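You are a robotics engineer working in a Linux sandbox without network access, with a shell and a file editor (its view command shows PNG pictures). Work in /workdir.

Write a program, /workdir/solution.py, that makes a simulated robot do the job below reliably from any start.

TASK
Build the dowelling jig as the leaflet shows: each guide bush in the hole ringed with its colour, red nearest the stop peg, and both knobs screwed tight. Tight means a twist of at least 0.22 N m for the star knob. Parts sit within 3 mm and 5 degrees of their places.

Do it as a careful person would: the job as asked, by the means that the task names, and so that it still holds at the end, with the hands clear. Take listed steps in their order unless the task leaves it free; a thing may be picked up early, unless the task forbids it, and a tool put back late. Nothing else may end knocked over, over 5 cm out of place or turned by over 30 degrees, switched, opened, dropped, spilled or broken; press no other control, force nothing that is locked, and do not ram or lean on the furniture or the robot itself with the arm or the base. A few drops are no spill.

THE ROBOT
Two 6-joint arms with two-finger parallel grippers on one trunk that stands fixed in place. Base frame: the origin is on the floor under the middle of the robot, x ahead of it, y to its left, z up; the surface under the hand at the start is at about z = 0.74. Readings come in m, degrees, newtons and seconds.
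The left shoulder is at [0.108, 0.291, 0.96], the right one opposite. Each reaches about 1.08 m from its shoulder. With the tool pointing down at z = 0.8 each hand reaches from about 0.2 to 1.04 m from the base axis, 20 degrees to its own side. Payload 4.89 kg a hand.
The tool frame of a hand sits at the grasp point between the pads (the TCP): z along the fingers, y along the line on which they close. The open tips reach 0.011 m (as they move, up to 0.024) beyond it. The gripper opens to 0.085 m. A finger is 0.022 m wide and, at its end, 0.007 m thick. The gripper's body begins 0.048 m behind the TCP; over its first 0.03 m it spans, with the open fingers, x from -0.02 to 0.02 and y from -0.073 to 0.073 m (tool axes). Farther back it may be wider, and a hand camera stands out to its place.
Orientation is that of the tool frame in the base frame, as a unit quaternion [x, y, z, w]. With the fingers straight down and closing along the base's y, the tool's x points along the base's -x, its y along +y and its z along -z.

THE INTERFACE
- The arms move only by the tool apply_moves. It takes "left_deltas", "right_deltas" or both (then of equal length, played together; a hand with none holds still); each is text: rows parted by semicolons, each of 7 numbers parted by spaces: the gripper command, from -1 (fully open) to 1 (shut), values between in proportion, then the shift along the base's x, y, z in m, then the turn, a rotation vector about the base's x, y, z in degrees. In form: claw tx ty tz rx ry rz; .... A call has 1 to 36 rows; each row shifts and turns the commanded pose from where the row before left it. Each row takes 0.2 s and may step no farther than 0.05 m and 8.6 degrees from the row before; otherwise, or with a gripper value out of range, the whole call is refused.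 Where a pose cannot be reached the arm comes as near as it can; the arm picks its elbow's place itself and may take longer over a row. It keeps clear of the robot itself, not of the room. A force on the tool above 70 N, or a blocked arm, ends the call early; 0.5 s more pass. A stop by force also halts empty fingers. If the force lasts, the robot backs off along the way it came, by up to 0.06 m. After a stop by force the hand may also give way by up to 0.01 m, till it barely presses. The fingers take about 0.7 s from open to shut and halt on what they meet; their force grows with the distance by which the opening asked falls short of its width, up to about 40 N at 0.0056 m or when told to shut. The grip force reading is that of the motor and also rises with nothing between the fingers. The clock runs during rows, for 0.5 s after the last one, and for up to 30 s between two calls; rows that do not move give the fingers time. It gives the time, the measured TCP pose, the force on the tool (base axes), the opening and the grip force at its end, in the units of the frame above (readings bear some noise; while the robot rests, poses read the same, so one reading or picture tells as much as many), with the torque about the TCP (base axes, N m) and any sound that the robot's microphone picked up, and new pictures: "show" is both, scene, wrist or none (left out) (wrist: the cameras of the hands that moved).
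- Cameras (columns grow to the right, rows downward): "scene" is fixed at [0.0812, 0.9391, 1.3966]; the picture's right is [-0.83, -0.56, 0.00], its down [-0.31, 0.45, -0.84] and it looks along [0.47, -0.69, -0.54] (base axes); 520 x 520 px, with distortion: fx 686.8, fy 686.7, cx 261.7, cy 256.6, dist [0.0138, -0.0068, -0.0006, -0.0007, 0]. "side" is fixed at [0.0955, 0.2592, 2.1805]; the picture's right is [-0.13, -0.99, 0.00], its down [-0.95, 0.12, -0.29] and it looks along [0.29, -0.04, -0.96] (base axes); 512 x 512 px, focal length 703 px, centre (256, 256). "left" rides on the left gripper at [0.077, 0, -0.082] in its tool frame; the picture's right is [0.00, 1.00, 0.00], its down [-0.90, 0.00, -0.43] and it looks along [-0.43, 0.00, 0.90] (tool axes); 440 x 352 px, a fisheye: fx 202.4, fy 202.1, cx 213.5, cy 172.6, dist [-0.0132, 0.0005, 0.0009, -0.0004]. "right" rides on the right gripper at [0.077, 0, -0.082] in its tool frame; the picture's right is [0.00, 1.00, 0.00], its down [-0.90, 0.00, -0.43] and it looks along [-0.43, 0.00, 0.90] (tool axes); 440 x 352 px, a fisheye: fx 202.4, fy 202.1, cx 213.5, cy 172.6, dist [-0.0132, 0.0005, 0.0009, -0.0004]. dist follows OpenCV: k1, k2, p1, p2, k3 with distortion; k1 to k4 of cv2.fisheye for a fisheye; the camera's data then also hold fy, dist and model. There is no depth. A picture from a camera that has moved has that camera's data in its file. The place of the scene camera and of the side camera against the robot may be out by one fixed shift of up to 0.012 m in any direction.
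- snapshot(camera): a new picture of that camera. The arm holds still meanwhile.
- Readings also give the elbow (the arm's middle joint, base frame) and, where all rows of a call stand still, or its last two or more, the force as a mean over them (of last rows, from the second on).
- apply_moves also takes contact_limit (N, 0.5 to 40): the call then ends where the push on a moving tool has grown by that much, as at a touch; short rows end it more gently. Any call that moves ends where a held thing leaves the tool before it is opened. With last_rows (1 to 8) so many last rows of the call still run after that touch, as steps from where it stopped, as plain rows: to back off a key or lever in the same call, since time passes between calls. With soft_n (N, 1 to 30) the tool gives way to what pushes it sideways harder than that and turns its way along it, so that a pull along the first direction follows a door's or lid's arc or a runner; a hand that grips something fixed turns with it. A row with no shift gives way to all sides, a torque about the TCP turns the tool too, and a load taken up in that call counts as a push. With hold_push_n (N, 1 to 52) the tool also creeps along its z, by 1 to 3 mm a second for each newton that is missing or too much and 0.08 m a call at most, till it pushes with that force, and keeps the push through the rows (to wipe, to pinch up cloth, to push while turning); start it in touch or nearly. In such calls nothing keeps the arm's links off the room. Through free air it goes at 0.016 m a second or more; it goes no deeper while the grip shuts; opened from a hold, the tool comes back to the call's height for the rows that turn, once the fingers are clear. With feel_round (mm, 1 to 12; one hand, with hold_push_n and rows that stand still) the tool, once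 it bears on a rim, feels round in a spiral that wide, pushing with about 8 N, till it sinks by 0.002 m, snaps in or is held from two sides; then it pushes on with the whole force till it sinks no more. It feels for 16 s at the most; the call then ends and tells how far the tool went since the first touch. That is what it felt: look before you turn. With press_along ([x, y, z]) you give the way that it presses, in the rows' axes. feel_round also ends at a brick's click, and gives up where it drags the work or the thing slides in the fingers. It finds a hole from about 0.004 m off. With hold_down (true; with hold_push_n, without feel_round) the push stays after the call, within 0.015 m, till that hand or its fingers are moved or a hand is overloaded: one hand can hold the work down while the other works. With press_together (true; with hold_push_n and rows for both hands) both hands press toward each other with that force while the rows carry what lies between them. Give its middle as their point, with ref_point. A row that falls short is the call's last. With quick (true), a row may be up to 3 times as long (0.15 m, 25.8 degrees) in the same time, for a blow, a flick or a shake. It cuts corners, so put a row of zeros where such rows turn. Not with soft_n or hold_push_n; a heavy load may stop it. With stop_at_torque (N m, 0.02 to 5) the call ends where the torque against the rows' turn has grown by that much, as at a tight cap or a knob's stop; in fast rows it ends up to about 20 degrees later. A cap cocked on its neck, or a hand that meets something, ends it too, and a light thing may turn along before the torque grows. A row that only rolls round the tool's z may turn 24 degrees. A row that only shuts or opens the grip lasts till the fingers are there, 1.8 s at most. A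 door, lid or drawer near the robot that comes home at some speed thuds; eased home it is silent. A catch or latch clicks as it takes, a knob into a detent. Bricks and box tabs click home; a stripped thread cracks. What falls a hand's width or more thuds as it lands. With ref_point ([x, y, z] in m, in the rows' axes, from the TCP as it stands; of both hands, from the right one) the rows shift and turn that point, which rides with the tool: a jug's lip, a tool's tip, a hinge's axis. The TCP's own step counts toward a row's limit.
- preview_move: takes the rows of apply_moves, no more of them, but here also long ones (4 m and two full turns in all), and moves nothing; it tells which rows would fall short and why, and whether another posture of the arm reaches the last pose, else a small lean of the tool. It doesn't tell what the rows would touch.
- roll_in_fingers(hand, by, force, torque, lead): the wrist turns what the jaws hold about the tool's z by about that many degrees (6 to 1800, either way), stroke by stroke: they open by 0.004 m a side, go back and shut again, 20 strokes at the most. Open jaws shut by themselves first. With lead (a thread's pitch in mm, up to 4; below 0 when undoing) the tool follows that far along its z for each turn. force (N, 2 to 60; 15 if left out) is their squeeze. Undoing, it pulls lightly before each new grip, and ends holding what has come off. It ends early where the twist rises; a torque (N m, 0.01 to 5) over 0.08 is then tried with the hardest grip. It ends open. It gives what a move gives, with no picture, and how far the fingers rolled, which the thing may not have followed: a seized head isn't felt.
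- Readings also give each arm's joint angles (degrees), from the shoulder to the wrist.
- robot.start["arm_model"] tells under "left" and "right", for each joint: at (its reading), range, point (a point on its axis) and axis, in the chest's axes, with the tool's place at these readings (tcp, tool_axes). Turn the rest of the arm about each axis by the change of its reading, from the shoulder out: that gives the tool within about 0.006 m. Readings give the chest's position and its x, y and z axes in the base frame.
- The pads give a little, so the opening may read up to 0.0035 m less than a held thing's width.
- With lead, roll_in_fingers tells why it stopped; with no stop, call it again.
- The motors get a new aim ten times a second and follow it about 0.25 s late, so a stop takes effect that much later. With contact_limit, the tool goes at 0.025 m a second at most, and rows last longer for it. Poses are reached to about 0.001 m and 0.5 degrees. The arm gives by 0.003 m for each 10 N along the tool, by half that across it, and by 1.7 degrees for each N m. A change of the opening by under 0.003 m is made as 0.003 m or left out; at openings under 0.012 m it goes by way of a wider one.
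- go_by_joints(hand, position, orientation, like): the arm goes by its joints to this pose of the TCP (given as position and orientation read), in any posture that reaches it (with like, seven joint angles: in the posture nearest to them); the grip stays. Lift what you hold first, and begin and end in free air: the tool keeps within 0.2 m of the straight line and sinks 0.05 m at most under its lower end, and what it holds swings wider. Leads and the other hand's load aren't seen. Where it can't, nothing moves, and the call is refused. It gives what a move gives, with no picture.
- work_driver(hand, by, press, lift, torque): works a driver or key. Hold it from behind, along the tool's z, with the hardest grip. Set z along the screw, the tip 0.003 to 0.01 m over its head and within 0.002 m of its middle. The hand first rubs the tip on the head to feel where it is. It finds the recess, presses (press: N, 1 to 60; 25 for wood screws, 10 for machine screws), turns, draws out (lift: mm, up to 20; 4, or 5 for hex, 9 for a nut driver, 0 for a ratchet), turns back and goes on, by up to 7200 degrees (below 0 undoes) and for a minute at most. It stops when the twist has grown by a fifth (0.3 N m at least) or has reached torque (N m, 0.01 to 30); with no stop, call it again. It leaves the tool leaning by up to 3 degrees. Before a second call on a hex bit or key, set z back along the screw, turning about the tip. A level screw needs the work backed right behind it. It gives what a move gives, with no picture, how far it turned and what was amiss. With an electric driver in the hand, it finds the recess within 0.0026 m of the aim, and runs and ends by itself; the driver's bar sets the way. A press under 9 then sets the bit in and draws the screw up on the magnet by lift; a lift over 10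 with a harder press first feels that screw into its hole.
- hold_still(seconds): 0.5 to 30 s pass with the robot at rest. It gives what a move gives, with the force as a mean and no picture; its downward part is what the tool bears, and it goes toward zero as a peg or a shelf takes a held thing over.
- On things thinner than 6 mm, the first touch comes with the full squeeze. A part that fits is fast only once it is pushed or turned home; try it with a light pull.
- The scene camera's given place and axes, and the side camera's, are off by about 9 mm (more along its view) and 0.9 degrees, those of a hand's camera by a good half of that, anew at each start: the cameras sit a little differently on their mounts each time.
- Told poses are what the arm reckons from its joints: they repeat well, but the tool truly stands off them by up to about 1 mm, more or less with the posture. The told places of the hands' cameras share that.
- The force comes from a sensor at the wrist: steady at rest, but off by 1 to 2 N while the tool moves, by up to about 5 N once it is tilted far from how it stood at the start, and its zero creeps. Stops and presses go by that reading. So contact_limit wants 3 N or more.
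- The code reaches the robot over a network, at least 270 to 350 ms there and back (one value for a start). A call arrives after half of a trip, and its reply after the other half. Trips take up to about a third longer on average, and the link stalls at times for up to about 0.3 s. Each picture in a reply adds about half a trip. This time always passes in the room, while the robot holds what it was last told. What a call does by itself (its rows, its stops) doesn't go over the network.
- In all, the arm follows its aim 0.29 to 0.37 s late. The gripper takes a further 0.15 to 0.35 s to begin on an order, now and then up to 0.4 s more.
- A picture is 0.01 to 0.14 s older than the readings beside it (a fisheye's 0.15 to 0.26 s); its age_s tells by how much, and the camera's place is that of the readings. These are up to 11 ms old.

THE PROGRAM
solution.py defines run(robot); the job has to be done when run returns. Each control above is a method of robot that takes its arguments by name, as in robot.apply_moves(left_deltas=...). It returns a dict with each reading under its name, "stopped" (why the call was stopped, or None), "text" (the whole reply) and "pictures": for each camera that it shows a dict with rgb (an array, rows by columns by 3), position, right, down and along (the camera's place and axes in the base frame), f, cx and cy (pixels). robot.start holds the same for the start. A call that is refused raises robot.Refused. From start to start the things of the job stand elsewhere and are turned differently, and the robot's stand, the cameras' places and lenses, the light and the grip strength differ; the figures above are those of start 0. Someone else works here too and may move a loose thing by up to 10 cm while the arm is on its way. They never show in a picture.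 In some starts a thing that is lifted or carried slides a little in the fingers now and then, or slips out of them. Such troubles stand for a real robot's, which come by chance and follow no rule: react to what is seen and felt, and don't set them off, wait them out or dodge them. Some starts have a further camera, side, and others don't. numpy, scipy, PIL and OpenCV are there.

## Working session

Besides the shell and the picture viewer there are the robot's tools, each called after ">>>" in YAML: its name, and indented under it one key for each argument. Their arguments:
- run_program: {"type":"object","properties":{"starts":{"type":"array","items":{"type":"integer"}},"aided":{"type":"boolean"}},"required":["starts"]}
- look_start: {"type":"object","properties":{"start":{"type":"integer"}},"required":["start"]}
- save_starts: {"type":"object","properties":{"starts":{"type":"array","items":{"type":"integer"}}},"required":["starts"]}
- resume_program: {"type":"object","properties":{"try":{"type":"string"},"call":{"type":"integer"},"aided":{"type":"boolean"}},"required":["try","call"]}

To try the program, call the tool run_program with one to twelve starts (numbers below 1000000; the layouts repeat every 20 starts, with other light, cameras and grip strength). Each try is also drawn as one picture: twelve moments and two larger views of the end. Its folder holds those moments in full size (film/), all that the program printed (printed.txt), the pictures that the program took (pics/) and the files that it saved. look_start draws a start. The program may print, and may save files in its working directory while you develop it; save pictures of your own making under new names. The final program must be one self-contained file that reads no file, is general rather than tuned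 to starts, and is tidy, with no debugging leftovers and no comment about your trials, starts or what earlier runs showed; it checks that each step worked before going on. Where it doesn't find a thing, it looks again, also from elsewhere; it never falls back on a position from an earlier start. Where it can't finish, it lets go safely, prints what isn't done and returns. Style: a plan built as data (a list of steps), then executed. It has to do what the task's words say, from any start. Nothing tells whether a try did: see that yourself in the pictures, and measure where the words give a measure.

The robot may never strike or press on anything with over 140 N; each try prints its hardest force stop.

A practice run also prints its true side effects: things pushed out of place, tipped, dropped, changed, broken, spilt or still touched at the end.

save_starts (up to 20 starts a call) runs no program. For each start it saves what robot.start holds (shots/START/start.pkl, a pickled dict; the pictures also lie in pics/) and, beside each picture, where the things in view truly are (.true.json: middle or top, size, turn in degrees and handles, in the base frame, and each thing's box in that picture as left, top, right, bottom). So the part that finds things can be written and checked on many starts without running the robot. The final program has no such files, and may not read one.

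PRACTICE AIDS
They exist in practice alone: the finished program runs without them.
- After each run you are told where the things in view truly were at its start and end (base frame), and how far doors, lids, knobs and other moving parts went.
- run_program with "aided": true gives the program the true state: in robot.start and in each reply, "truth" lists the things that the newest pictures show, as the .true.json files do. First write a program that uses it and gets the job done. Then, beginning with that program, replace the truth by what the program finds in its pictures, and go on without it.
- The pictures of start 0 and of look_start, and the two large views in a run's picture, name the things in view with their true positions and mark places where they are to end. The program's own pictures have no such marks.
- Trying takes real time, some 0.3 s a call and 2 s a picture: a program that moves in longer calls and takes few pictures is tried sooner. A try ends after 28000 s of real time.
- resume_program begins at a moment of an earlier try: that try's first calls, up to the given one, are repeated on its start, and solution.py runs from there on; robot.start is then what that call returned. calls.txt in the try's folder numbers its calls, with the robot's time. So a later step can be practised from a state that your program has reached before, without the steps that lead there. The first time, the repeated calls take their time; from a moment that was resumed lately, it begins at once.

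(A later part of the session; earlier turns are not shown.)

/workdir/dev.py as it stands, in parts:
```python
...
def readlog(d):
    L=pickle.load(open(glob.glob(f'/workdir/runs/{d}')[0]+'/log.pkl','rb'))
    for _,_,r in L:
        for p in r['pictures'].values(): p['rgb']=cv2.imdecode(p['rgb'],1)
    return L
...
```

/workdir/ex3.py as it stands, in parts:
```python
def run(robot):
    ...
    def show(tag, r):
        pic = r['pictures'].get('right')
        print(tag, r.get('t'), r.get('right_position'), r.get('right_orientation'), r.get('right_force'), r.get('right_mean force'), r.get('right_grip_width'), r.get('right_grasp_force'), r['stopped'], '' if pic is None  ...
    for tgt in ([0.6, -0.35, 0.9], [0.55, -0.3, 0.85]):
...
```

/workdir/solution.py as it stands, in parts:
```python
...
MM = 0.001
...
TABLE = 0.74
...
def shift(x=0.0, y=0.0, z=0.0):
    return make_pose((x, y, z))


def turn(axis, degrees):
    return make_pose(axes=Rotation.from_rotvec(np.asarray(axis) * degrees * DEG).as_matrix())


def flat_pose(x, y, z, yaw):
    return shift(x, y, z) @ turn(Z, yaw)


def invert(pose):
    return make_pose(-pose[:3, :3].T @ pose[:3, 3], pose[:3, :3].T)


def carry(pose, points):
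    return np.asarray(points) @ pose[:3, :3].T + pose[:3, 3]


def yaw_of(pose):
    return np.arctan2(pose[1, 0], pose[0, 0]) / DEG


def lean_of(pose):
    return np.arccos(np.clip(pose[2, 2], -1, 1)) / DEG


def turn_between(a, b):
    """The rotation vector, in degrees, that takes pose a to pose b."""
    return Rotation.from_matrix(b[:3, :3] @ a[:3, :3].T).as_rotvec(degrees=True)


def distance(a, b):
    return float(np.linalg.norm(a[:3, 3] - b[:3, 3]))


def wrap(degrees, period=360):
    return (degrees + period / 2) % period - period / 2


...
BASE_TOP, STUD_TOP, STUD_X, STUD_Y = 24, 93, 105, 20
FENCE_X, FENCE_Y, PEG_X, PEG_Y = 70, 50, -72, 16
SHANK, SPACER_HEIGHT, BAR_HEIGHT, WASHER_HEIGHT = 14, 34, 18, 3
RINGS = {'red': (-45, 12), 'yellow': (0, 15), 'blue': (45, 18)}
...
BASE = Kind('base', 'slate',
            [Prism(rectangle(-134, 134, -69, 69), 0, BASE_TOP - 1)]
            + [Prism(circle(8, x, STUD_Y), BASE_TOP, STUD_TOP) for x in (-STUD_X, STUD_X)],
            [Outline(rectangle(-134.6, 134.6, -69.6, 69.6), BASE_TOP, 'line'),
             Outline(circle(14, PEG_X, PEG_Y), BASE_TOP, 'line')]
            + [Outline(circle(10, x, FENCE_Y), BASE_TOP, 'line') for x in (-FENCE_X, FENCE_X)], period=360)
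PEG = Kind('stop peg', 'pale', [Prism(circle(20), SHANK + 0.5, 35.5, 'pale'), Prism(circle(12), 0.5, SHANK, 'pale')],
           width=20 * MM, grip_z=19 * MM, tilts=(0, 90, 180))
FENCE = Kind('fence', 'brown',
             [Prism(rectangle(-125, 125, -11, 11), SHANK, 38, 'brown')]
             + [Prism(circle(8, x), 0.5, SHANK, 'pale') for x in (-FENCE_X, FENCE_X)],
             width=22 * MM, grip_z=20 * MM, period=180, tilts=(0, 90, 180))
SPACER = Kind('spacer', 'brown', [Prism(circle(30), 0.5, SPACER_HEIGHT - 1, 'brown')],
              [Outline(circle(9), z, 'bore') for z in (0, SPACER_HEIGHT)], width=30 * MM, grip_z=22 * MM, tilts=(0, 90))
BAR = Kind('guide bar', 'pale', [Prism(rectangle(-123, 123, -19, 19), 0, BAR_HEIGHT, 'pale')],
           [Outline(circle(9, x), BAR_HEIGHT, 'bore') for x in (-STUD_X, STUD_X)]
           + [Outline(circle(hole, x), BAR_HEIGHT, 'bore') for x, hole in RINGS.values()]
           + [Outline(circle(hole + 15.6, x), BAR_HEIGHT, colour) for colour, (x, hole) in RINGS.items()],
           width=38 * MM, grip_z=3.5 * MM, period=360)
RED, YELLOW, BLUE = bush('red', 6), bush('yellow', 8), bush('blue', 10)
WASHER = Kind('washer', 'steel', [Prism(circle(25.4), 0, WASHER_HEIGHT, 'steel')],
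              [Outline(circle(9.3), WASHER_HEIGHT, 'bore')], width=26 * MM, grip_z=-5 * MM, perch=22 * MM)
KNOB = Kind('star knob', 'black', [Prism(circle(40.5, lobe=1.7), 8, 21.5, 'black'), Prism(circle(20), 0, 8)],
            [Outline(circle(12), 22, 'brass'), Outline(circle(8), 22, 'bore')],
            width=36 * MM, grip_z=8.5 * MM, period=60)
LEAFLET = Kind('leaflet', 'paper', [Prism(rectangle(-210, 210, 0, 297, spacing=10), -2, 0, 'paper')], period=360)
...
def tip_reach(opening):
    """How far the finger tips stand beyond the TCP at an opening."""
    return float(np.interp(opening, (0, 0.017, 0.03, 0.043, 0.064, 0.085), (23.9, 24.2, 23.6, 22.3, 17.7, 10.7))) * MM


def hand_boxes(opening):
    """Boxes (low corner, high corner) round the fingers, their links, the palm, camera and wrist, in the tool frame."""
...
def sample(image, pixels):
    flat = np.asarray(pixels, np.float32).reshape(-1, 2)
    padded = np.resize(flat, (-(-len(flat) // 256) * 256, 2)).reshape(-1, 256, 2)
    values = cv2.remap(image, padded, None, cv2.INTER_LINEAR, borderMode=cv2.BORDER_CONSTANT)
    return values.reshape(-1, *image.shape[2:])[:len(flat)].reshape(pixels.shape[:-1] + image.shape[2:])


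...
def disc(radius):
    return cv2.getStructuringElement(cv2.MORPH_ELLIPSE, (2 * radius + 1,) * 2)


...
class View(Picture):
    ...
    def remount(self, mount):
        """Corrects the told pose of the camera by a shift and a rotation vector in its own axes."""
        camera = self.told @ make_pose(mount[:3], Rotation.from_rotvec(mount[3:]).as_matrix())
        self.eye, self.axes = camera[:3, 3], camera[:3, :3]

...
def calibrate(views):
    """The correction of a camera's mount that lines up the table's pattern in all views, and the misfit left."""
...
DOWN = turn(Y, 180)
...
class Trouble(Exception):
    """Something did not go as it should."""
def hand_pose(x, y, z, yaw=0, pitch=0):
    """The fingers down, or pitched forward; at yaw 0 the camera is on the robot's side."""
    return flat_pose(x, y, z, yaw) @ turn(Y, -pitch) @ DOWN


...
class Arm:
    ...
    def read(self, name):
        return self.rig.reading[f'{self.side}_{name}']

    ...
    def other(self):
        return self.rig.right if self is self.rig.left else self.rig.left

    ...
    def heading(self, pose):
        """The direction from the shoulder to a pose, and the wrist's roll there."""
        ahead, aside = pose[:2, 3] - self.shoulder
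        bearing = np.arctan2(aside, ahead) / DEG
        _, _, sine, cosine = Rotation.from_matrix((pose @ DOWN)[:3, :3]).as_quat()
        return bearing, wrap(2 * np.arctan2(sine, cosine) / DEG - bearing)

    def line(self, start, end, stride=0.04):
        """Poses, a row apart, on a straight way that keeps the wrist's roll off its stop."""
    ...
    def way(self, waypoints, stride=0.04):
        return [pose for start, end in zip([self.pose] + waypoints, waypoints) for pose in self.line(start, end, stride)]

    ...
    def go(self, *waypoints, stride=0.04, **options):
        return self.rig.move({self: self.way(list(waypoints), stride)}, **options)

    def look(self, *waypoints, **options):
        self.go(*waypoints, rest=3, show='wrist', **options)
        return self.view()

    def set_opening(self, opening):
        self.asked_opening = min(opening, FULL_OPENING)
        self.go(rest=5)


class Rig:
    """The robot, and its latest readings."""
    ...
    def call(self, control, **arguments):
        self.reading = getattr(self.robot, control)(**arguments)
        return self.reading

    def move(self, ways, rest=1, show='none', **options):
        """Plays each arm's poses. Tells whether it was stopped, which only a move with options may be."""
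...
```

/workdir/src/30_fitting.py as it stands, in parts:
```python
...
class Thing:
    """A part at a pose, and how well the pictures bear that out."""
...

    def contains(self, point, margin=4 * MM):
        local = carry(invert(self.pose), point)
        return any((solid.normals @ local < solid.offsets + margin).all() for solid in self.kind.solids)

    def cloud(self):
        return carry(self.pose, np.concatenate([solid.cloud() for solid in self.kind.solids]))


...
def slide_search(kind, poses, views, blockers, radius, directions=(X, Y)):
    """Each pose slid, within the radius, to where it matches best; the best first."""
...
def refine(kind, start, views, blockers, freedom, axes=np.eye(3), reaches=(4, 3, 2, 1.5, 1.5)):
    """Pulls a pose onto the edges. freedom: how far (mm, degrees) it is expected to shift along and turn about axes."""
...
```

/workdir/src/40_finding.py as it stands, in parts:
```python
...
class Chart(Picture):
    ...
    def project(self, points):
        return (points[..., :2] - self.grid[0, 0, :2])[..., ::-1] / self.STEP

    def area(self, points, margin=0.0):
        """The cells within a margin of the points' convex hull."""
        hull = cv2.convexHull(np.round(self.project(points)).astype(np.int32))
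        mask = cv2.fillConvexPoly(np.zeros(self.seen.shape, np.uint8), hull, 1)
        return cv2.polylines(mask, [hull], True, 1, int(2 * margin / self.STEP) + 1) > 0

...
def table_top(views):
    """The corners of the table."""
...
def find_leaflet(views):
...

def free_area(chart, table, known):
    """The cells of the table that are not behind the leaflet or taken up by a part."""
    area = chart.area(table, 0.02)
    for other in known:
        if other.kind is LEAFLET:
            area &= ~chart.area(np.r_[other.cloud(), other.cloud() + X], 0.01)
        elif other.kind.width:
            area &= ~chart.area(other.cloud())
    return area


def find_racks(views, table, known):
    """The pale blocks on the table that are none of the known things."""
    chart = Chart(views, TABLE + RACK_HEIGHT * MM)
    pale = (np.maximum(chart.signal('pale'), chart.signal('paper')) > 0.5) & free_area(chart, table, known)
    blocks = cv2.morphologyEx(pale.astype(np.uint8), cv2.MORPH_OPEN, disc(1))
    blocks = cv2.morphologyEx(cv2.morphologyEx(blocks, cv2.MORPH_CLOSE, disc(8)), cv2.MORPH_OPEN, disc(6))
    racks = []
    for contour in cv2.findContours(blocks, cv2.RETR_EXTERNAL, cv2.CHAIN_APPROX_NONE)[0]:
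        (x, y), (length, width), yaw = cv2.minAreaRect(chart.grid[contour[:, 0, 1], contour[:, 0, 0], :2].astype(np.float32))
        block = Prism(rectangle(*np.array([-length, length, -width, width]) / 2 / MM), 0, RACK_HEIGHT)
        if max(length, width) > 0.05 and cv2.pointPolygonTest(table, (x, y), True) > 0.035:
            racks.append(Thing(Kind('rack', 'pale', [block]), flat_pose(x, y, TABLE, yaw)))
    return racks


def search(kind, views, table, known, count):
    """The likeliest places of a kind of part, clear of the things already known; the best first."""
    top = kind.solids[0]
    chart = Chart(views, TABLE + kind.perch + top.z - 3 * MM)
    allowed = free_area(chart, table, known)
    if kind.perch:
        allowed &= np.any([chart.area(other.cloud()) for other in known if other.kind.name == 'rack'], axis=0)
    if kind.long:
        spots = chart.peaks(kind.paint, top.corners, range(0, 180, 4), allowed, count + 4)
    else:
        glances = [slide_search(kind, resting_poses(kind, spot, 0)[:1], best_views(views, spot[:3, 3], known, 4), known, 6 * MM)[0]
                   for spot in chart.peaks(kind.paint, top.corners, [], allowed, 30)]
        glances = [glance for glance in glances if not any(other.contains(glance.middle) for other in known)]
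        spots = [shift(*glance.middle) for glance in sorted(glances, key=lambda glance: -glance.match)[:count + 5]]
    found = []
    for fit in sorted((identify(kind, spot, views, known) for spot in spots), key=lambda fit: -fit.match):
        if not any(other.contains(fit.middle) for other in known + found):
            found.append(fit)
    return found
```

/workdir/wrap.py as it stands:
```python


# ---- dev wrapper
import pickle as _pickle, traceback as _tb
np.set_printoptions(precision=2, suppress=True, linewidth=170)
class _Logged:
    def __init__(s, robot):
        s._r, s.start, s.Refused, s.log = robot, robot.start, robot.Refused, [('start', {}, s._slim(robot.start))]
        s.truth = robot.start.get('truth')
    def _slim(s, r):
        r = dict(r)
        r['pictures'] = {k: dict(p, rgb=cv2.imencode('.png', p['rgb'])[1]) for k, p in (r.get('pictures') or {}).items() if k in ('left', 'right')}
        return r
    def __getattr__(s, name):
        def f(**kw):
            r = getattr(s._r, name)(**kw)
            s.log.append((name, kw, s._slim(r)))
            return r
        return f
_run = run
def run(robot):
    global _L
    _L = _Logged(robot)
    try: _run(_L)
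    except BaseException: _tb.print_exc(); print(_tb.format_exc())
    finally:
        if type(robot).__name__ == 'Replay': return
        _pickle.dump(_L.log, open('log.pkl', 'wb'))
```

```bash
cd /workdir && python3 - <<'EOF'
p='/workdir/src/40_finding.py'; s=open(p).read()
s=s.replace("""    blocks = cv2.morphologyEx(pale.astype(np.uint8), cv2.MORPH_OPEN, disc(1))
    blocks = cv2.morphologyEx(cv2.morphologyEx(blocks, cv2.MORPH_CLOSE, disc(8)), cv2.MORPH_OPEN, disc(6))
""","""    blocks = cv2.morphologyEx(pale.astype(np.uint8), cv2.MORPH_CLOSE, disc(2))
    for contour in cv2.findContours(blocks, cv2.RETR_LIST, cv2.CHAIN_APPROX_NONE)[0]:
        if len(contour) < 150:
            cv2.fillPoly(blocks, [contour], 1)
    blocks = cv2.morphologyEx(blocks, cv2.MORPH_OPEN, disc(6))
""")
s=s.replace("if max(length, width) > 0.05 and","if max(length, width) > 0.03 and")
s=s.replace("chart.area(other.cloud()) for other in known if other.kind.name == 'rack'","chart.area(other.cloud(), 0.03) for other in known if other.kind.name == 'rack'")
s=s.replace("""        if not any(other.contains(fit.middle) for other in known + found):
            found.append(fit)
""","""        free = sample(allowed.astype(np.float32), chart.project(fit.middle[None]))[0] > 0.5
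        if free and not any(other.contains(fit.middle) for other in known + found):
            found.append(settled(fit))
""")
s=s.replace("def free_area(",'''def settled(thing):
    """The thing set square on its support, if it is that nearly."""
    kind, pose = thing.kind, thing.pose
    if lean_of(pose) > (1.5 if kind.long else 6) and kind is not BASE:
        return thing
    pose = flat_pose(*thing.middle, yaw_of(pose)) @ shift(*-kind.middle)
    if abs(pose[2, 3] - TABLE - kind.perch) < 3 * MM:
        pose[2, 3] = TABLE + kind.perch
    return Thing(kind, pose, thing.match)


def follow(thing, views, blockers):
    """The thing as new views show it, within a centimetre of where it was."""
    kind, middle = thing.kind, thing.middle
    skews = (-2, 0, 2) if kind.long else np.arange(0, max(kind.period, 1), 6)
    poses = [shift(*middle) @ turn(Z, skew) @ shift(*-middle) @ thing.pose for skew in skews]
    guess = slide_search(kind, poses, views, blockers, 10 * MM)[0]
    return refine(kind, guess.pose, views, blockers, (3, 3, 0.1, 0.05, 0.05, 3), reaches=(3, 2, 1.5, 1.5))


def free_area(''')
open(p,'w').write(s)
p='/workdir/src/30_fitting.py'; s=open(p).read()
s=s.replace("""    def contains(self, point, margin=4 * MM):
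        local = carry(invert(self.pose), point)
        return any((solid.normals @ local < solid.offsets + margin).all() for solid in self.kind.solids)
""","""    def contains(self, points, margin=4 * MM):
        \"\"\"Whether any of the points lies in it, or within the margin.\"\"\"
        local = carry(invert(self.pose), points)
        return any((local @ solid.normals.T < solid.offsets + margin).all(-1).any() for solid in self.kind.solids)
""")
open(p,'w').write(s)
EOF
cat > src/60_bench.py <<'EOF'


# ---------------------------------------------------------------- keeping track of the bench

TRAVEL_Z = 0.94
FIRST_LOOK = (0.50, 0.17, 1.04, 0, 35)
SURVEY = [(0.42, 0.16, 0.95, 0), (0.42, 0.42, 0.95, 0), (0.55, 0.32, 0.88, 100), (0.60, 0.32, 0.88, 0),
          (0.55, 0.32, 0.88, -100), (0.60, 0.14, 0.95, 0), (0.78, 0.14, 0.95, 0), (0.80, 0.42, 0.95, 0)]
SECOND_SURVEY = [(0.66, 0.46, 0.92, 50), (0.36, 0.36, 0.92, 100), (0.36, 0.20, 0.92, -60), (0.68, 0.22, 0.92, -60)]
FINDING_ORDER = [BASE, BAR, FENCE, WASHER, RED, YELLOW, BLUE, SPACER, KNOB, PEG]
CLEAR_LEAD = 0.15


def least_match(kind):
    return 0.28 if kind is BASE else 0.4


def gap_to(tool, opening, cloud):
    """The distance from a hand to the nearest of some points; below 0 where one lies inside it."""
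    points = carry(invert(tool), cloud[np.linalg.norm(cloud - tool[:3, 3], axis=1) < 0.25])
    boxes = hand_boxes(opening)
    beyond = np.maximum(boxes[:, :1] - points, points - boxes[:, 1:])
    return np.min(np.linalg.norm(beyond.clip(0), axis=-1) + beyond.max(-1).clip(None, 0), initial=0.1)


def at_height(pose, z):
    return shift(z=z - pose[2, 3]) @ pose


class Bench:
    """What stands on the table and where, and the ways over it."""

    def __init__(self, rig):
        self.rig = rig
        self.leaflet = self.table = self.base = None
        self.racks, self.loose, self.fitted = [], [], []

    def things(self, but=None):
        return [thing for thing in [self.leaflet, self.base] + self.racks + self.loose + self.fitted
                if thing and thing is not but]

    def arm_for(self, point):
        return self.rig.left if point[1] > 0 else self.rig.right

    def near_leaflet(self, arm, pose, margin):
        load = arm.load and self.leaflet.contains(carry(pose, arm.load.cloud()[::5]), margin)
        return load or gap_to(pose, arm.asked_opening, self.leaflet.cloud()[::3]) < margin

    def drawn_back(self, arm, pose):
        """The pose, drawn back toward the robot until it is well in front of the leaflet."""
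        while any(self.near_leaflet(arm, shift(x=-back) @ pose, 0.04) for back in (0, 0.1, 0.2)) and pose[0, 3] > 0.35:
            pose = shift(x=-0.02) @ pose
        return pose

    def route(self, arm, goal):
        """Waypoints up, across and down to a pose, round the leaflet where need be."""
        ends = [at_height(pose, max(pose[2, 3], TRAVEL_Z)) for pose in (arm.pose, goal)]
        for limit in (1.2, 0.7, 0.62, 0.54, 0.46):
            across = [shift(x=min(0, limit - pose[0, 3])) @ pose for pose in ends]
            if not any(self.near_leaflet(arm, pose, 0.02) for pose in arm.line(*across)[:-1]):
                break
        waypoints = [arm.pose]
        for pose in (ends[0], *across, ends[1], goal):
            if distance(pose, waypoints[-1]) > 0.1 * MM or np.abs(turn_between(pose, waypoints[-1])).max() > 0.01:
                waypoints.append(pose)
        return waypoints[1:]

    def park(self, arm):
        if distance(arm.pose, arm.parked) > 0.01:
            arm.go(*self.route(arm, arm.parked))

    def look_from(self, arm, pose):
        self.park(arm.other)
        return arm.look(*self.route(arm, pose))

    def look_with_both(self, x, y, z, yaw, pitch=0):
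        poses = {arm: hand_pose(x, arm.sign * y, z, arm.sign * yaw, pitch) for arm in self.rig.arms}
        if self.leaflet:
            poses = {arm: self.drawn_back(arm, pose) for arm, pose in poses.items()}
        self.rig.move({arm: arm.way([pose]) for arm, pose in poses.items()}, rest=3, show='wrist')
        return [arm.view() for arm in self.rig.arms]

    def look_closely(self, point, z=0.88):
        """Two views of a point from different sides."""
        arm = self.arm_for(point)
        poses = [hand_pose(*point[:2], z, yaw) @ shift(x=-0.02) for yaw in (-50, 50)]
        return [self.look_from(arm, self.drawn_back(arm, pose)) for pose in poses]

    def find(self, kind, count, views):
        """Up to so many parts of a kind. Doubtful places get a closer look, which is added to the views."""
        fits = search(kind, views, self.table, self.things(), count)
        weakest = fits[count - 1].match if len(fits) >= count else 0
        rivals = [fit for fit in fits[:count + 2] if fit.match > max(weakest - CLEAR_LEAD, least_match(kind) / 2)]
        print(kind.name, [(round(f.match, 2), f.middle / MM) for f in rivals])  # DEV
        if len(rivals) > count or weakest < least_match(kind):
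            for fit in rivals:
                if fit.match < weakest + CLEAR_LEAD:
                    views += self.look_closely(fit.middle)
            fits = search(kind, views, self.table, self.things(), count)
            print('  again', [(round(f.match, 2), f.middle / MM) for f in fits[:count + 1]])  # DEV
        return [fit for fit in fits[:count] if fit.match > least_match(kind)]

    def find_all(self, kind, count, views):
        for stations in ([], SECOND_SURVEY):
            for station in stations:
                views += self.look_from_both(*station)
            found = self.find(kind, count, views)
            if len(found) == count:
                return found
        raise Trouble(f'no {kind.name} is to be seen')

    def look_from_both(self, *station):
        for arm in self.rig.arms:
            if arm.sign * arm.pose[1, 3] < 0.13 or arm.pose[2, 3] < 0.91:
                self.park(arm)
        return self.look_with_both(*station)

    def survey(self, kinds):
        """Lines up the hand cameras on the table's pattern, then finds the base, the racks and these parts."""
        pairs = [self.look_with_both(*FIRST_LOOK)]
        self.leaflet = find_leaflet(pairs[0])
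        pairs += [self.look_with_both(*station) for station in SURVEY]
        for arm, views in zip(self.rig.arms, zip(*pairs)):
            arm.mount, misfit = calibrate(views[1:])
            views[0].remount(arm.mount)
        views = [view for pair in pairs for view in pair]
        self.leaflet, self.table = find_leaflet(views), table_top(views)
        self.base, = self.find_all(BASE, 1, views)
        for kind in FINDING_ORDER[1:]:
            if kind is WASHER:
                self.racks = find_racks(views, self.table, self.things())
            self.loose += self.find_all(kind, kinds.count(kind), views)

    def find_again(self, thing):
        """Looks for a thing that is not where it was: nearby, then all over the table."""
        self.loose = [other for other in self.loose if other is not thing]
        views = self.look_closely(thing.middle, z=0.96)
        found = self.find(thing.kind, 1, views)
        if not found:
            views += [view for station in SURVEY for view in self.look_from_both(*station[:2], 0.95, station[3])]
            found = self.find_all(thing.kind, 1, views)
        self.loose += found
        return found[0]

    def sight_jig(self, kind, views, load):
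        """Follows the jig by one of its parts, and tells whether that was seen."""
        guide = next(thing for thing in [self.base] + self.fitted if thing.kind is kind)
        seen = follow(guide, views, self.things(but=guide) + load)
        print(f'  jig {seen.match:.2f}', (seen.middle - guide.middle) / MM, round(wrap(yaw_of(seen.pose) - yaw_of(guide.pose)), 2))  # DEV
        if seen.match < least_match(kind):
            return False
        motion = seen.pose @ invert(guide.pose)
        for thing in [self.base] + self.fitted:
            thing.pose = motion @ thing.pose
        return True
EOF
cat > src/70_steps.py <<'EOF'


# ---------------------------------------------------------------- picking up

SPARE = 10 * MM


def top_holds(kind):
    """The tool's poses, in a part's frame, from which it can be put in place."""
    height = kind.grip_z + tip_reach(kind.width)
    if kind.long:
        return [turn(Z, end) @ shift(-offset * MM, 0, height) @ DOWN for offset in (25, 35, 12, -10) for end in (0, 180)]
    return [turn(Z, yaw) @ shift(z=height) @ DOWN for yaw in range(0, 360, kind.period or 15)]


def crowding(tool, opening, things):
    """A cost that grows steeply as the hand comes near to things."""
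    gaps = np.array([gap_to(tool, opening, thing.cloud()) - 0.012 * (thing.kind is LEAFLET) for thing in things])
    return np.exp(-gaps / (4 * MM)).sum()


def awkwardness(arm, tool):
    """A cost for the wrist's roll and for reaching over to the other arm's side."""
    roll, across = abs(arm.heading(tool)[1]), -arm.sign * tool[1, 3]
    return 0.05 * (roll / 180) ** 2 + 0.5 * max(across, 0) + 100 * (roll > 163) + 100 * (across > 0.28)


def seat_options(bench, step, arm, hold):
    """The part's right poses on the jig, each with its cost for this arm and hold; the best first."""
    seats = [bench.base.pose @ step.seat @ turn(Z, yaw) for yaw in range(0, 360, step.kind.period if step.kind.long else 15)]
    tools = [shift(z=step.short) @ seat @ hold for seat in seats]
    costs = [crowding(tool, step.kind.width + SPARE, bench.things()) + awkwardness(arm, tool) for tool in tools]
    return sorted(zip(costs, seats), key=lambda option: option[0])


def choose_hold(bench, step, part):
    """The arm and the hold that keep farthest from everything else."""
    around = [thing for thing in bench.things(but=part) if not (part.kind.perch and thing in bench.racks)]
    options = []
    for rank, hold in enumerate(top_holds(part.kind)):
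        cost = crowding(part.pose @ hold, part.kind.width + SPARE, around)
        for arm in bench.rig.arms:
            later = seat_options(bench, step, arm, hold)[0][0] + 0.02 * (rank // 2) if part.kind.long else 0
            options.append((cost + awkwardness(arm, part.pose @ hold) + later, arm, hold))
    print(f'  hold cost {min(o[0] for o in options):.2f}')  # DEV
    return min(options, key=lambda option: option[0])[1:]


def take(bench, arm, part, hold, width):
    """Comes down on a part, looking twice on the way, and grips it. Tells whether it was where expected."""
    arm.asked_opening = width + SPARE
    over = part.cloud()[:, 2].max() + 5 * MM - carry(part.pose @ hold, tip_reach(width) * Z)[2]
    views = [bench.look_from(arm, part.pose @ hold @ shift(z=-over - 0.05))]
    for back in (over, 0):
        seen = follow(part, views[-1:], bench.things(but=part))
        print(f'  seen {seen.match:.2f}', (seen.middle - part.middle) / MM, round(lean_of(seen.pose)))  # DEV
        if seen.match < least_match(part.kind):
            return False
        part.pose = nearest_twin(seen, part.pose)
        if back:
            views.append(arm.look(part.pose @ hold @ shift(z=-back)))
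    if arm.go(part.pose @ hold, stride=0.004, contact_limit=5):
        print('  touched', (invert(part.pose @ hold) @ arm.pose)[:3, 3] / MM)  # DEV
        if distance(arm.pose, part.pose @ hold) > 3 * MM:
            return False
    arm.set_opening(0)
    print('  grip', arm.opening, arm.read('grasp_force'), (invert(part.pose @ hold) @ arm.pose)[:3, 3] / MM)  # DEV
    if not -5 * MM < arm.opening - width < 3 * MM:
        arm.set_opening(max(arm.opening, width) + SPARE)
        return False
    arm.load = Thing(part.kind, invert(hold))
    bench.loose.remove(part)
    return True


def nearest_twin(thing, pose):
    """Of the poses in which a thing looks the same, the one nearest to a pose."""
    skew = yaw_of(invert(pose) @ thing.pose)
    return thing.pose @ turn(Z, (wrap(skew, thing.kind.period) if thing.kind.period else 0) - skew)


def fetch(bench, step):
    """Picks up a part for a step, and tells which arm holds it."""
    seat = carry(bench.base.pose, step.seat[:3, 3])
    part = min((thing for thing in bench.loose if thing.kind is step.kind), key=lambda thing: np.linalg.norm(thing.middle - seat))
    for _ in range(4):
        if lean_of(part.pose) > 30:
            raise Trouble('lying')
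        arm, hold = choose_hold(bench, step, part)
        if take(bench, arm, part, hold, part.kind.width):
            arm.go(shift(z=0.02) @ arm.pose, stride=0.01, rest=0)
            return arm
        part = bench.find_again(part)
    raise Trouble(f'the {step.kind.name} could not be gripped')


# ---------------------------------------------------------------- putting in place

def sight_load(bench, arm, view):
    """Measures how the part lies in the fingers."""
    kind, tool = arm.load.kind, view.tool
    axes = tool[:3, :3]
    guess = slide_search(kind, [tool @ arm.load.pose], [view], [], 6 * MM, directions=axes.T[:2])[0]
    freedom = (3, 0.7, 1.5, 0.3, 3, 1) if kind.long else (3, 0.7, 0.5, 0.3, 0.5, 3)
    seen = refine(kind, guess.pose, [view], [], freedom, axes, reaches=(3, 2, 1.5, 1.5))
    load = Thing(kind, invert(tool) @ seen.pose)
    print(f'  load {seen.match:.2f}', (load.middle - arm.load.middle) / MM, turn_between(arm.load.pose, load.pose), arm.opening)  # DEV
    if seen.match > 0.3:
        arm.load = load
    return seen


def line_up(bench, step, arm):
    """Brings the part just over its place, and tells its pose there."""
    seat = seat_options(bench, step, arm, invert(arm.load.pose))[0][1]
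    on_base = invert(bench.base.pose) @ seat
    for height in (0.045, 0.015):
        hover = shift(z=step.entry + height) @ bench.base.pose @ on_base @ invert(arm.load.pose)
        view = bench.look_from(arm, hover) if height > 0.03 else arm.look(hover)
        if not bench.sight_jig(step.guide, [view], [sight_load(bench, arm, view)]):
            raise Trouble('the jig is not where it was')
    seat = bench.base.pose @ on_base
    arm.go(shift(z=step.entry + 3 * MM) @ seat @ invert(arm.load.pose), stride=0.01, rest=2)
    return seat


def height_over(arm, seat):
    return (arm.pose @ arm.load.pose)[2, 3] - seat[2, 3]


def report(arm, seat, what):  # DEV
    off = invert(seat) @ arm.pose @ arm.load.pose  # DEV
    print(f'  {what}', off[:3, 3] / MM, turn_between(np.eye(4), off), arm.read('force'), arm.read('wrist_torque'), arm.opening, [l for l in arm.rig.reading['text'].split('\n') if not l.startswith(('left', 'right', 't:', 'chest'))])  # DEV


def insert(bench, step, arm, seat):
    """Lowers the part into its hole or over its stud, feeling for the way if it meets the rim."""
    report(arm, seat, 'over')  # DEV
    goal = shift(z=step.short or -2 * MM) @ seat @ invert(arm.load.pose)
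    arm.go(goal, stride=0.003, contact_limit=6)
    report(arm, seat, 'lowered')  # DEV
    if height_over(arm, seat) > max(step.entry - 3 * MM, step.short + 2 * MM):
        arm.go(rest=3, hold_push_n=12, feel_round=4)
        report(arm, seat, 'felt')  # DEV
        arm.go(shift(z=goal[2, 3] - arm.pose[2, 3]) @ arm.pose, stride=0.003, contact_limit=6)
        report(arm, seat, 'lowered')  # DEV
    if step.push:
        arm.go(rest=10, hold_push_n=step.push)
        report(arm, seat, 'pushed')  # DEV


def screw_down(bench, step, arm, seat):
    report(arm, seat, 'over')  # DEV
    arm.go(seat @ invert(arm.load.pose), stride=0.002, contact_limit=4)
    report(arm, seat, 'lowered')  # DEV
    for _ in range(3):
        bench.rig.call('roll_in_fingers', hand=arm.side, by=1800, force=15, torque=0.35, lead=1.25)
        report(arm, seat, 'rolled')  # DEV
        if 'twist' in bench.rig.reading['text']:
            break


def let_go(bench, step, arm, seat):
    arm.set_opening(step.kind.width + SPARE)
    arm.load = None
    view = arm.look(shift(z=0.02) @ arm.pose, at_height(arm.pose, seat[2, 3] + 0.12), stride=0.02)
    seen = follow(Thing(step.kind, seat), [view], bench.things())
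    print(f'  placed {seen.match:.2f}', (invert(seat) @ seen.pose)[:3, 3] / MM)  # DEV
    bench.fitted.append(Thing(step.kind, seat))
EOF
cat > src/80_plan.py <<'EOF'


# ---------------------------------------------------------------- the plan

@dataclass(eq=False)
class Step:
    """A part and its seat on the base.

    entry: how far over its seat the part first meets its hole or stud.
    short: how far over its seat it is let go, where the fingers cannot follow it down.
    push: the force that presses it home. guide: what is sighted to aim it.
    """
    name: str
    kind: Kind
    seat: np.ndarray
    entry: float
    action: callable = insert
    short: float = 0.0
    push: float = 0.0
    guide: Kind = BASE


def on_base(x, y, z):
    return shift(x * MM, y * MM, z * MM)


def on_stud(name, kind, x, z, **details):
    return Step(name, kind, on_base(x, STUD_Y, z), (STUD_TOP - z) * MM, **details)


BAR_Z = BASE_TOP + SPACER_HEIGHT
BAR_TOP = BAR_Z + BAR_HEIGHT
STUDS = {'first': -STUD_X, 'second': STUD_X}

PLAN = [
    Step('stop peg', PEG, on_base(PEG_X, PEG_Y, BASE_TOP - SHANK), SHANK * MM, push=32),
    Step('fence', FENCE, on_base(0, FENCE_Y, BASE_TOP - SHANK), SHANK * MM, push=32),
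    *(on_stud(f'{which} spacer', SPACER, x, BASE_TOP, short=4 * MM) for which, x in STUDS.items()),
    on_stud('guide bar', BAR, 0, BAR_Z, push=8),
    *(Step(kind.name, kind, on_base(RINGS[kind.paint][0], STUD_Y, BAR_TOP - SHANK), SHANK * MM, push=32, guide=BAR)
      for kind in (RED, YELLOW, BLUE)),
    *(on_stud(f'{which} washer', WASHER, x, BAR_TOP, short=7 * MM) for which, x in STUDS.items()),
    *(on_stud(f'{which} knob', KNOB, x, BAR_TOP + WASHER_HEIGHT, action=screw_down) for which, x in STUDS.items()),
]


def run(robot):
    bench = Bench(Rig(robot))
    bench.survey([step.kind for step in PLAN])
    for step in PLAN:
        print(step.name, len(robot.log), bench.rig.reading['t'])  # DEV
        arm = fetch(bench, step)
        seat = line_up(bench, step, arm)
        step.action(bench, step, arm, seat)
        let_go(bench, step, arm, seat)
    for arm in bench.rig.arms:
        bench.park(arm)
EOF
python3 - <<'EOF'
s=open('/workdir/wrap.py').read()
s=s.replace("_run = run\n","""import builtins as _b
_lines = []
def print(*a):
    _lines.append(' '.join(str(x) for x in a))
    if type(_L._r).__name__ == 'Replay': _b.print(_lines[-1])
_run = run
""").replace("except BaseException: _tb.print_exc(); print(_tb.format_exc())","except Exception: print(_tb.format_exc())")
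s=s.replace("        _pickle.dump(","        open('out.txt', 'w').write('\\n'.join(_lines) + '\\n'); _b.print(_lines[-1][-200:])\n        _pickle.dump(")
open('/workdir/wrap.py','w').write(s)
EOF
cat > build.sh <<'EOF'
cd /workdir; cat src/[0-9]*.py wrap.py > solution.py; python3 -c "import solution"
EOF
cat > fake.py <<'EOF'
# dry run: kinematic robot, pictures from a recorded survey, to catch coding slips
from dev import *
import solution
class Replay:
    Refused=Exception
    def __init__(s,d):
        s.L=readlog(d); s.start=s.L[0][2]; s.i=0
    def __getattr__(s,n):
        def f(**kw):
            s.i+=1
            if s.i>=len(s.L) or s.L[s.i][0]!=n: raise SystemExit(f'log ends at {s.i} {n} {kw}')
            return s.L[s.i][2]
        return f
if __name__=='__main__': solution.run(Replay(sys.argv[1]))
EOF
bash build.sh
```

```text
(no output)
```

>>> run_program:
  starts: [48,57]

```text
start 48: the program ran to its end; ended at 184 s after 37 calls; force stops 0; side effects: dowel fence is still touched; picture: runs/010_start48/film.png
truly, at the start (base frame, m): black jig base middle [0.609, 0.102, 0.787], turned -14.0 degrees; stop peg middle [0.715, 0.229, 0.758], turned 178.0 degrees; cherry fence middle [0.365, 0.105, 0.759], turned -84.0 degrees; red guide bush middle [0.675, -0.048, 0.753], turned 52.0 degrees; yellow guide bush middle [0.581, 0.335, 0.753], turned 145.0 degrees; blue guide bush middle [0.517, 0.374, 0.753], turned 48.0 degrees; maple guide bar middle [0.698, 0.452, 0.749], turned 70.0 degrees; walnut spacer middle [0.549, -0.107, 0.757], turned -32.0 degrees; wide washer middle [0.47, -0.173, 0.763], turned -90.0 degrees; walnut spacer middle [0.634, -0.135, 0.757], turned 93.0 degrees; wide washer middle [0.47,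 -0.237, 0.763], turned -90.0 degrees; star knob middle [0.434, -0.106, 0.751], turned -23.0 degrees; star knob middle [0.48, -0.356, 0.751], turned -94.0 degrees; dowelling jig leaflet middle [0.906, -0.008, 0.873], turned -86.0 degrees
truly, at the end (base frame, m): black jig base middle [0.609, 0.102, 0.787], turned -14.0 degrees; stop peg middle [0.544, 0.135, 0.768], turned -120.0 degrees; cherry fence middle [0.623, 0.151, 0.829], turned -14.0 degrees; red guide bush middle [0.675, -0.048, 0.753], turned 52.0 degrees; yellow guide bush middle [0.581, 0.335, 0.753], turned 145.0 degrees; blue guide bush middle [0.517, 0.374, 0.753], turned 48.0 degrees; maple guide bar middle [0.698, 0.452, 0.749], turned 70.0 degrees; walnut spacer middle [0.549, -0.107, 0.757], turned -32.0 degrees; wide washer middle [0.47, -0.173, 0.763], turned -90.0 degrees; walnut spacer middle [0.634, -0.135, 0.757], turned 93.0 degrees; wide washer middle [0.47, -0.237, 0.763], turned -90.0 degrees; star knob middle [0.434, -0.106, 0.751], turned -23.0 degrees; star knob middle [0.48, -0.356, 0.751], turned -94.0 degrees; dowelling jig leaflet middle [0.906, -0.008, 0.873], turned -86.0 degrees
y", line 1226, in run
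    seat = line_up(bench, step, arm)
  File "solution.py", line 1125, in line_up
    raise Trouble('the jig is not where it was')
<run_path>.Trouble: the jig is not where it was

start 57: the program ran to its end; ended at 895 s after 173 calls; force stops 0; side effects: none; picture: runs/010_start57/film.png
truly, at the start (base frame, m): black jig base middle [0.667, -0.026, 0.787], turned 105.0 degrees; stop peg middle [0.496, 0.014, 0.758], turned 50.0 degrees; cherry fence middle [0.373, -0.077, 0.759], turned 97.0 degrees; red guide bush middle [0.499, 0.244, 0.753], turned -69.0 degrees; yellow guide bush middle [0.511, 0.109, 0.753], turned 34.0 degrees; blue guide bush middle [0.658, 0.239, 0.753], turned 48.0 degrees; maple guide bar middle [0.554, 0.34, 0.749], turned -164.0 degrees; walnut spacer middle [0.728, -0.217, 0.757], turned 175.0 degrees; wide washer middle [0.47, -0.273, 0.763], turned -90.0 degrees; walnut spacer middle [0.615, -0.259, 0.757], turned -144.0 degrees; wide washer middle [0.47, -0.337, 0.763], turned -90.0 degrees; star knob middle [0.558, -0.379, 0.751], turned 53.0 degrees; star knob middle [0.544, -0.291, 0.751], turned -76.0 degrees; dowelling jig leaflet middle [0.9, -0.043, 0.873], turned -95.0 degrees
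truly, at the end (base frame, m): black jig base middle [0.67, -0.028, 0.787], turned 102.0 degrees; stop peg middle [0.669, -0.102, 0.768], turned 17.0 degrees; cherry fence middle [0.622, -0.038, 0.771], turned 102.0 degrees; red guide bush middle [0.66, -0.076, 0.814], turned -117.0 degrees; yellow guide bush middle [0.651, -0.032, 0.814], turned 30.0 degrees; blue guide bush middle [0.642, 0.012, 0.814], turned 45.0 degrees; maple guide bar middle [0.651, -0.032, 0.807], turned 102.0 degrees; walnut spacer middle [0.672, -0.135, 0.781], turned -154.0 degrees; wide washer middle [0.672, -0.135, 0.817], turned -29.0 degrees; walnut spacer middle [0.63, 0.07, 0.781], turned -126.0 degrees; wide washer middle [0.631, 0.054, 0.817], turned -13.0 degrees; star knob middle [0.63, 0.071, 0.83], turned 123.0 degrees; star knob middle [0.672, -0.135, 0.83], turned -40.0 degrees
  placed 0.62 [ 2.04  0.93 -0.  ]
```

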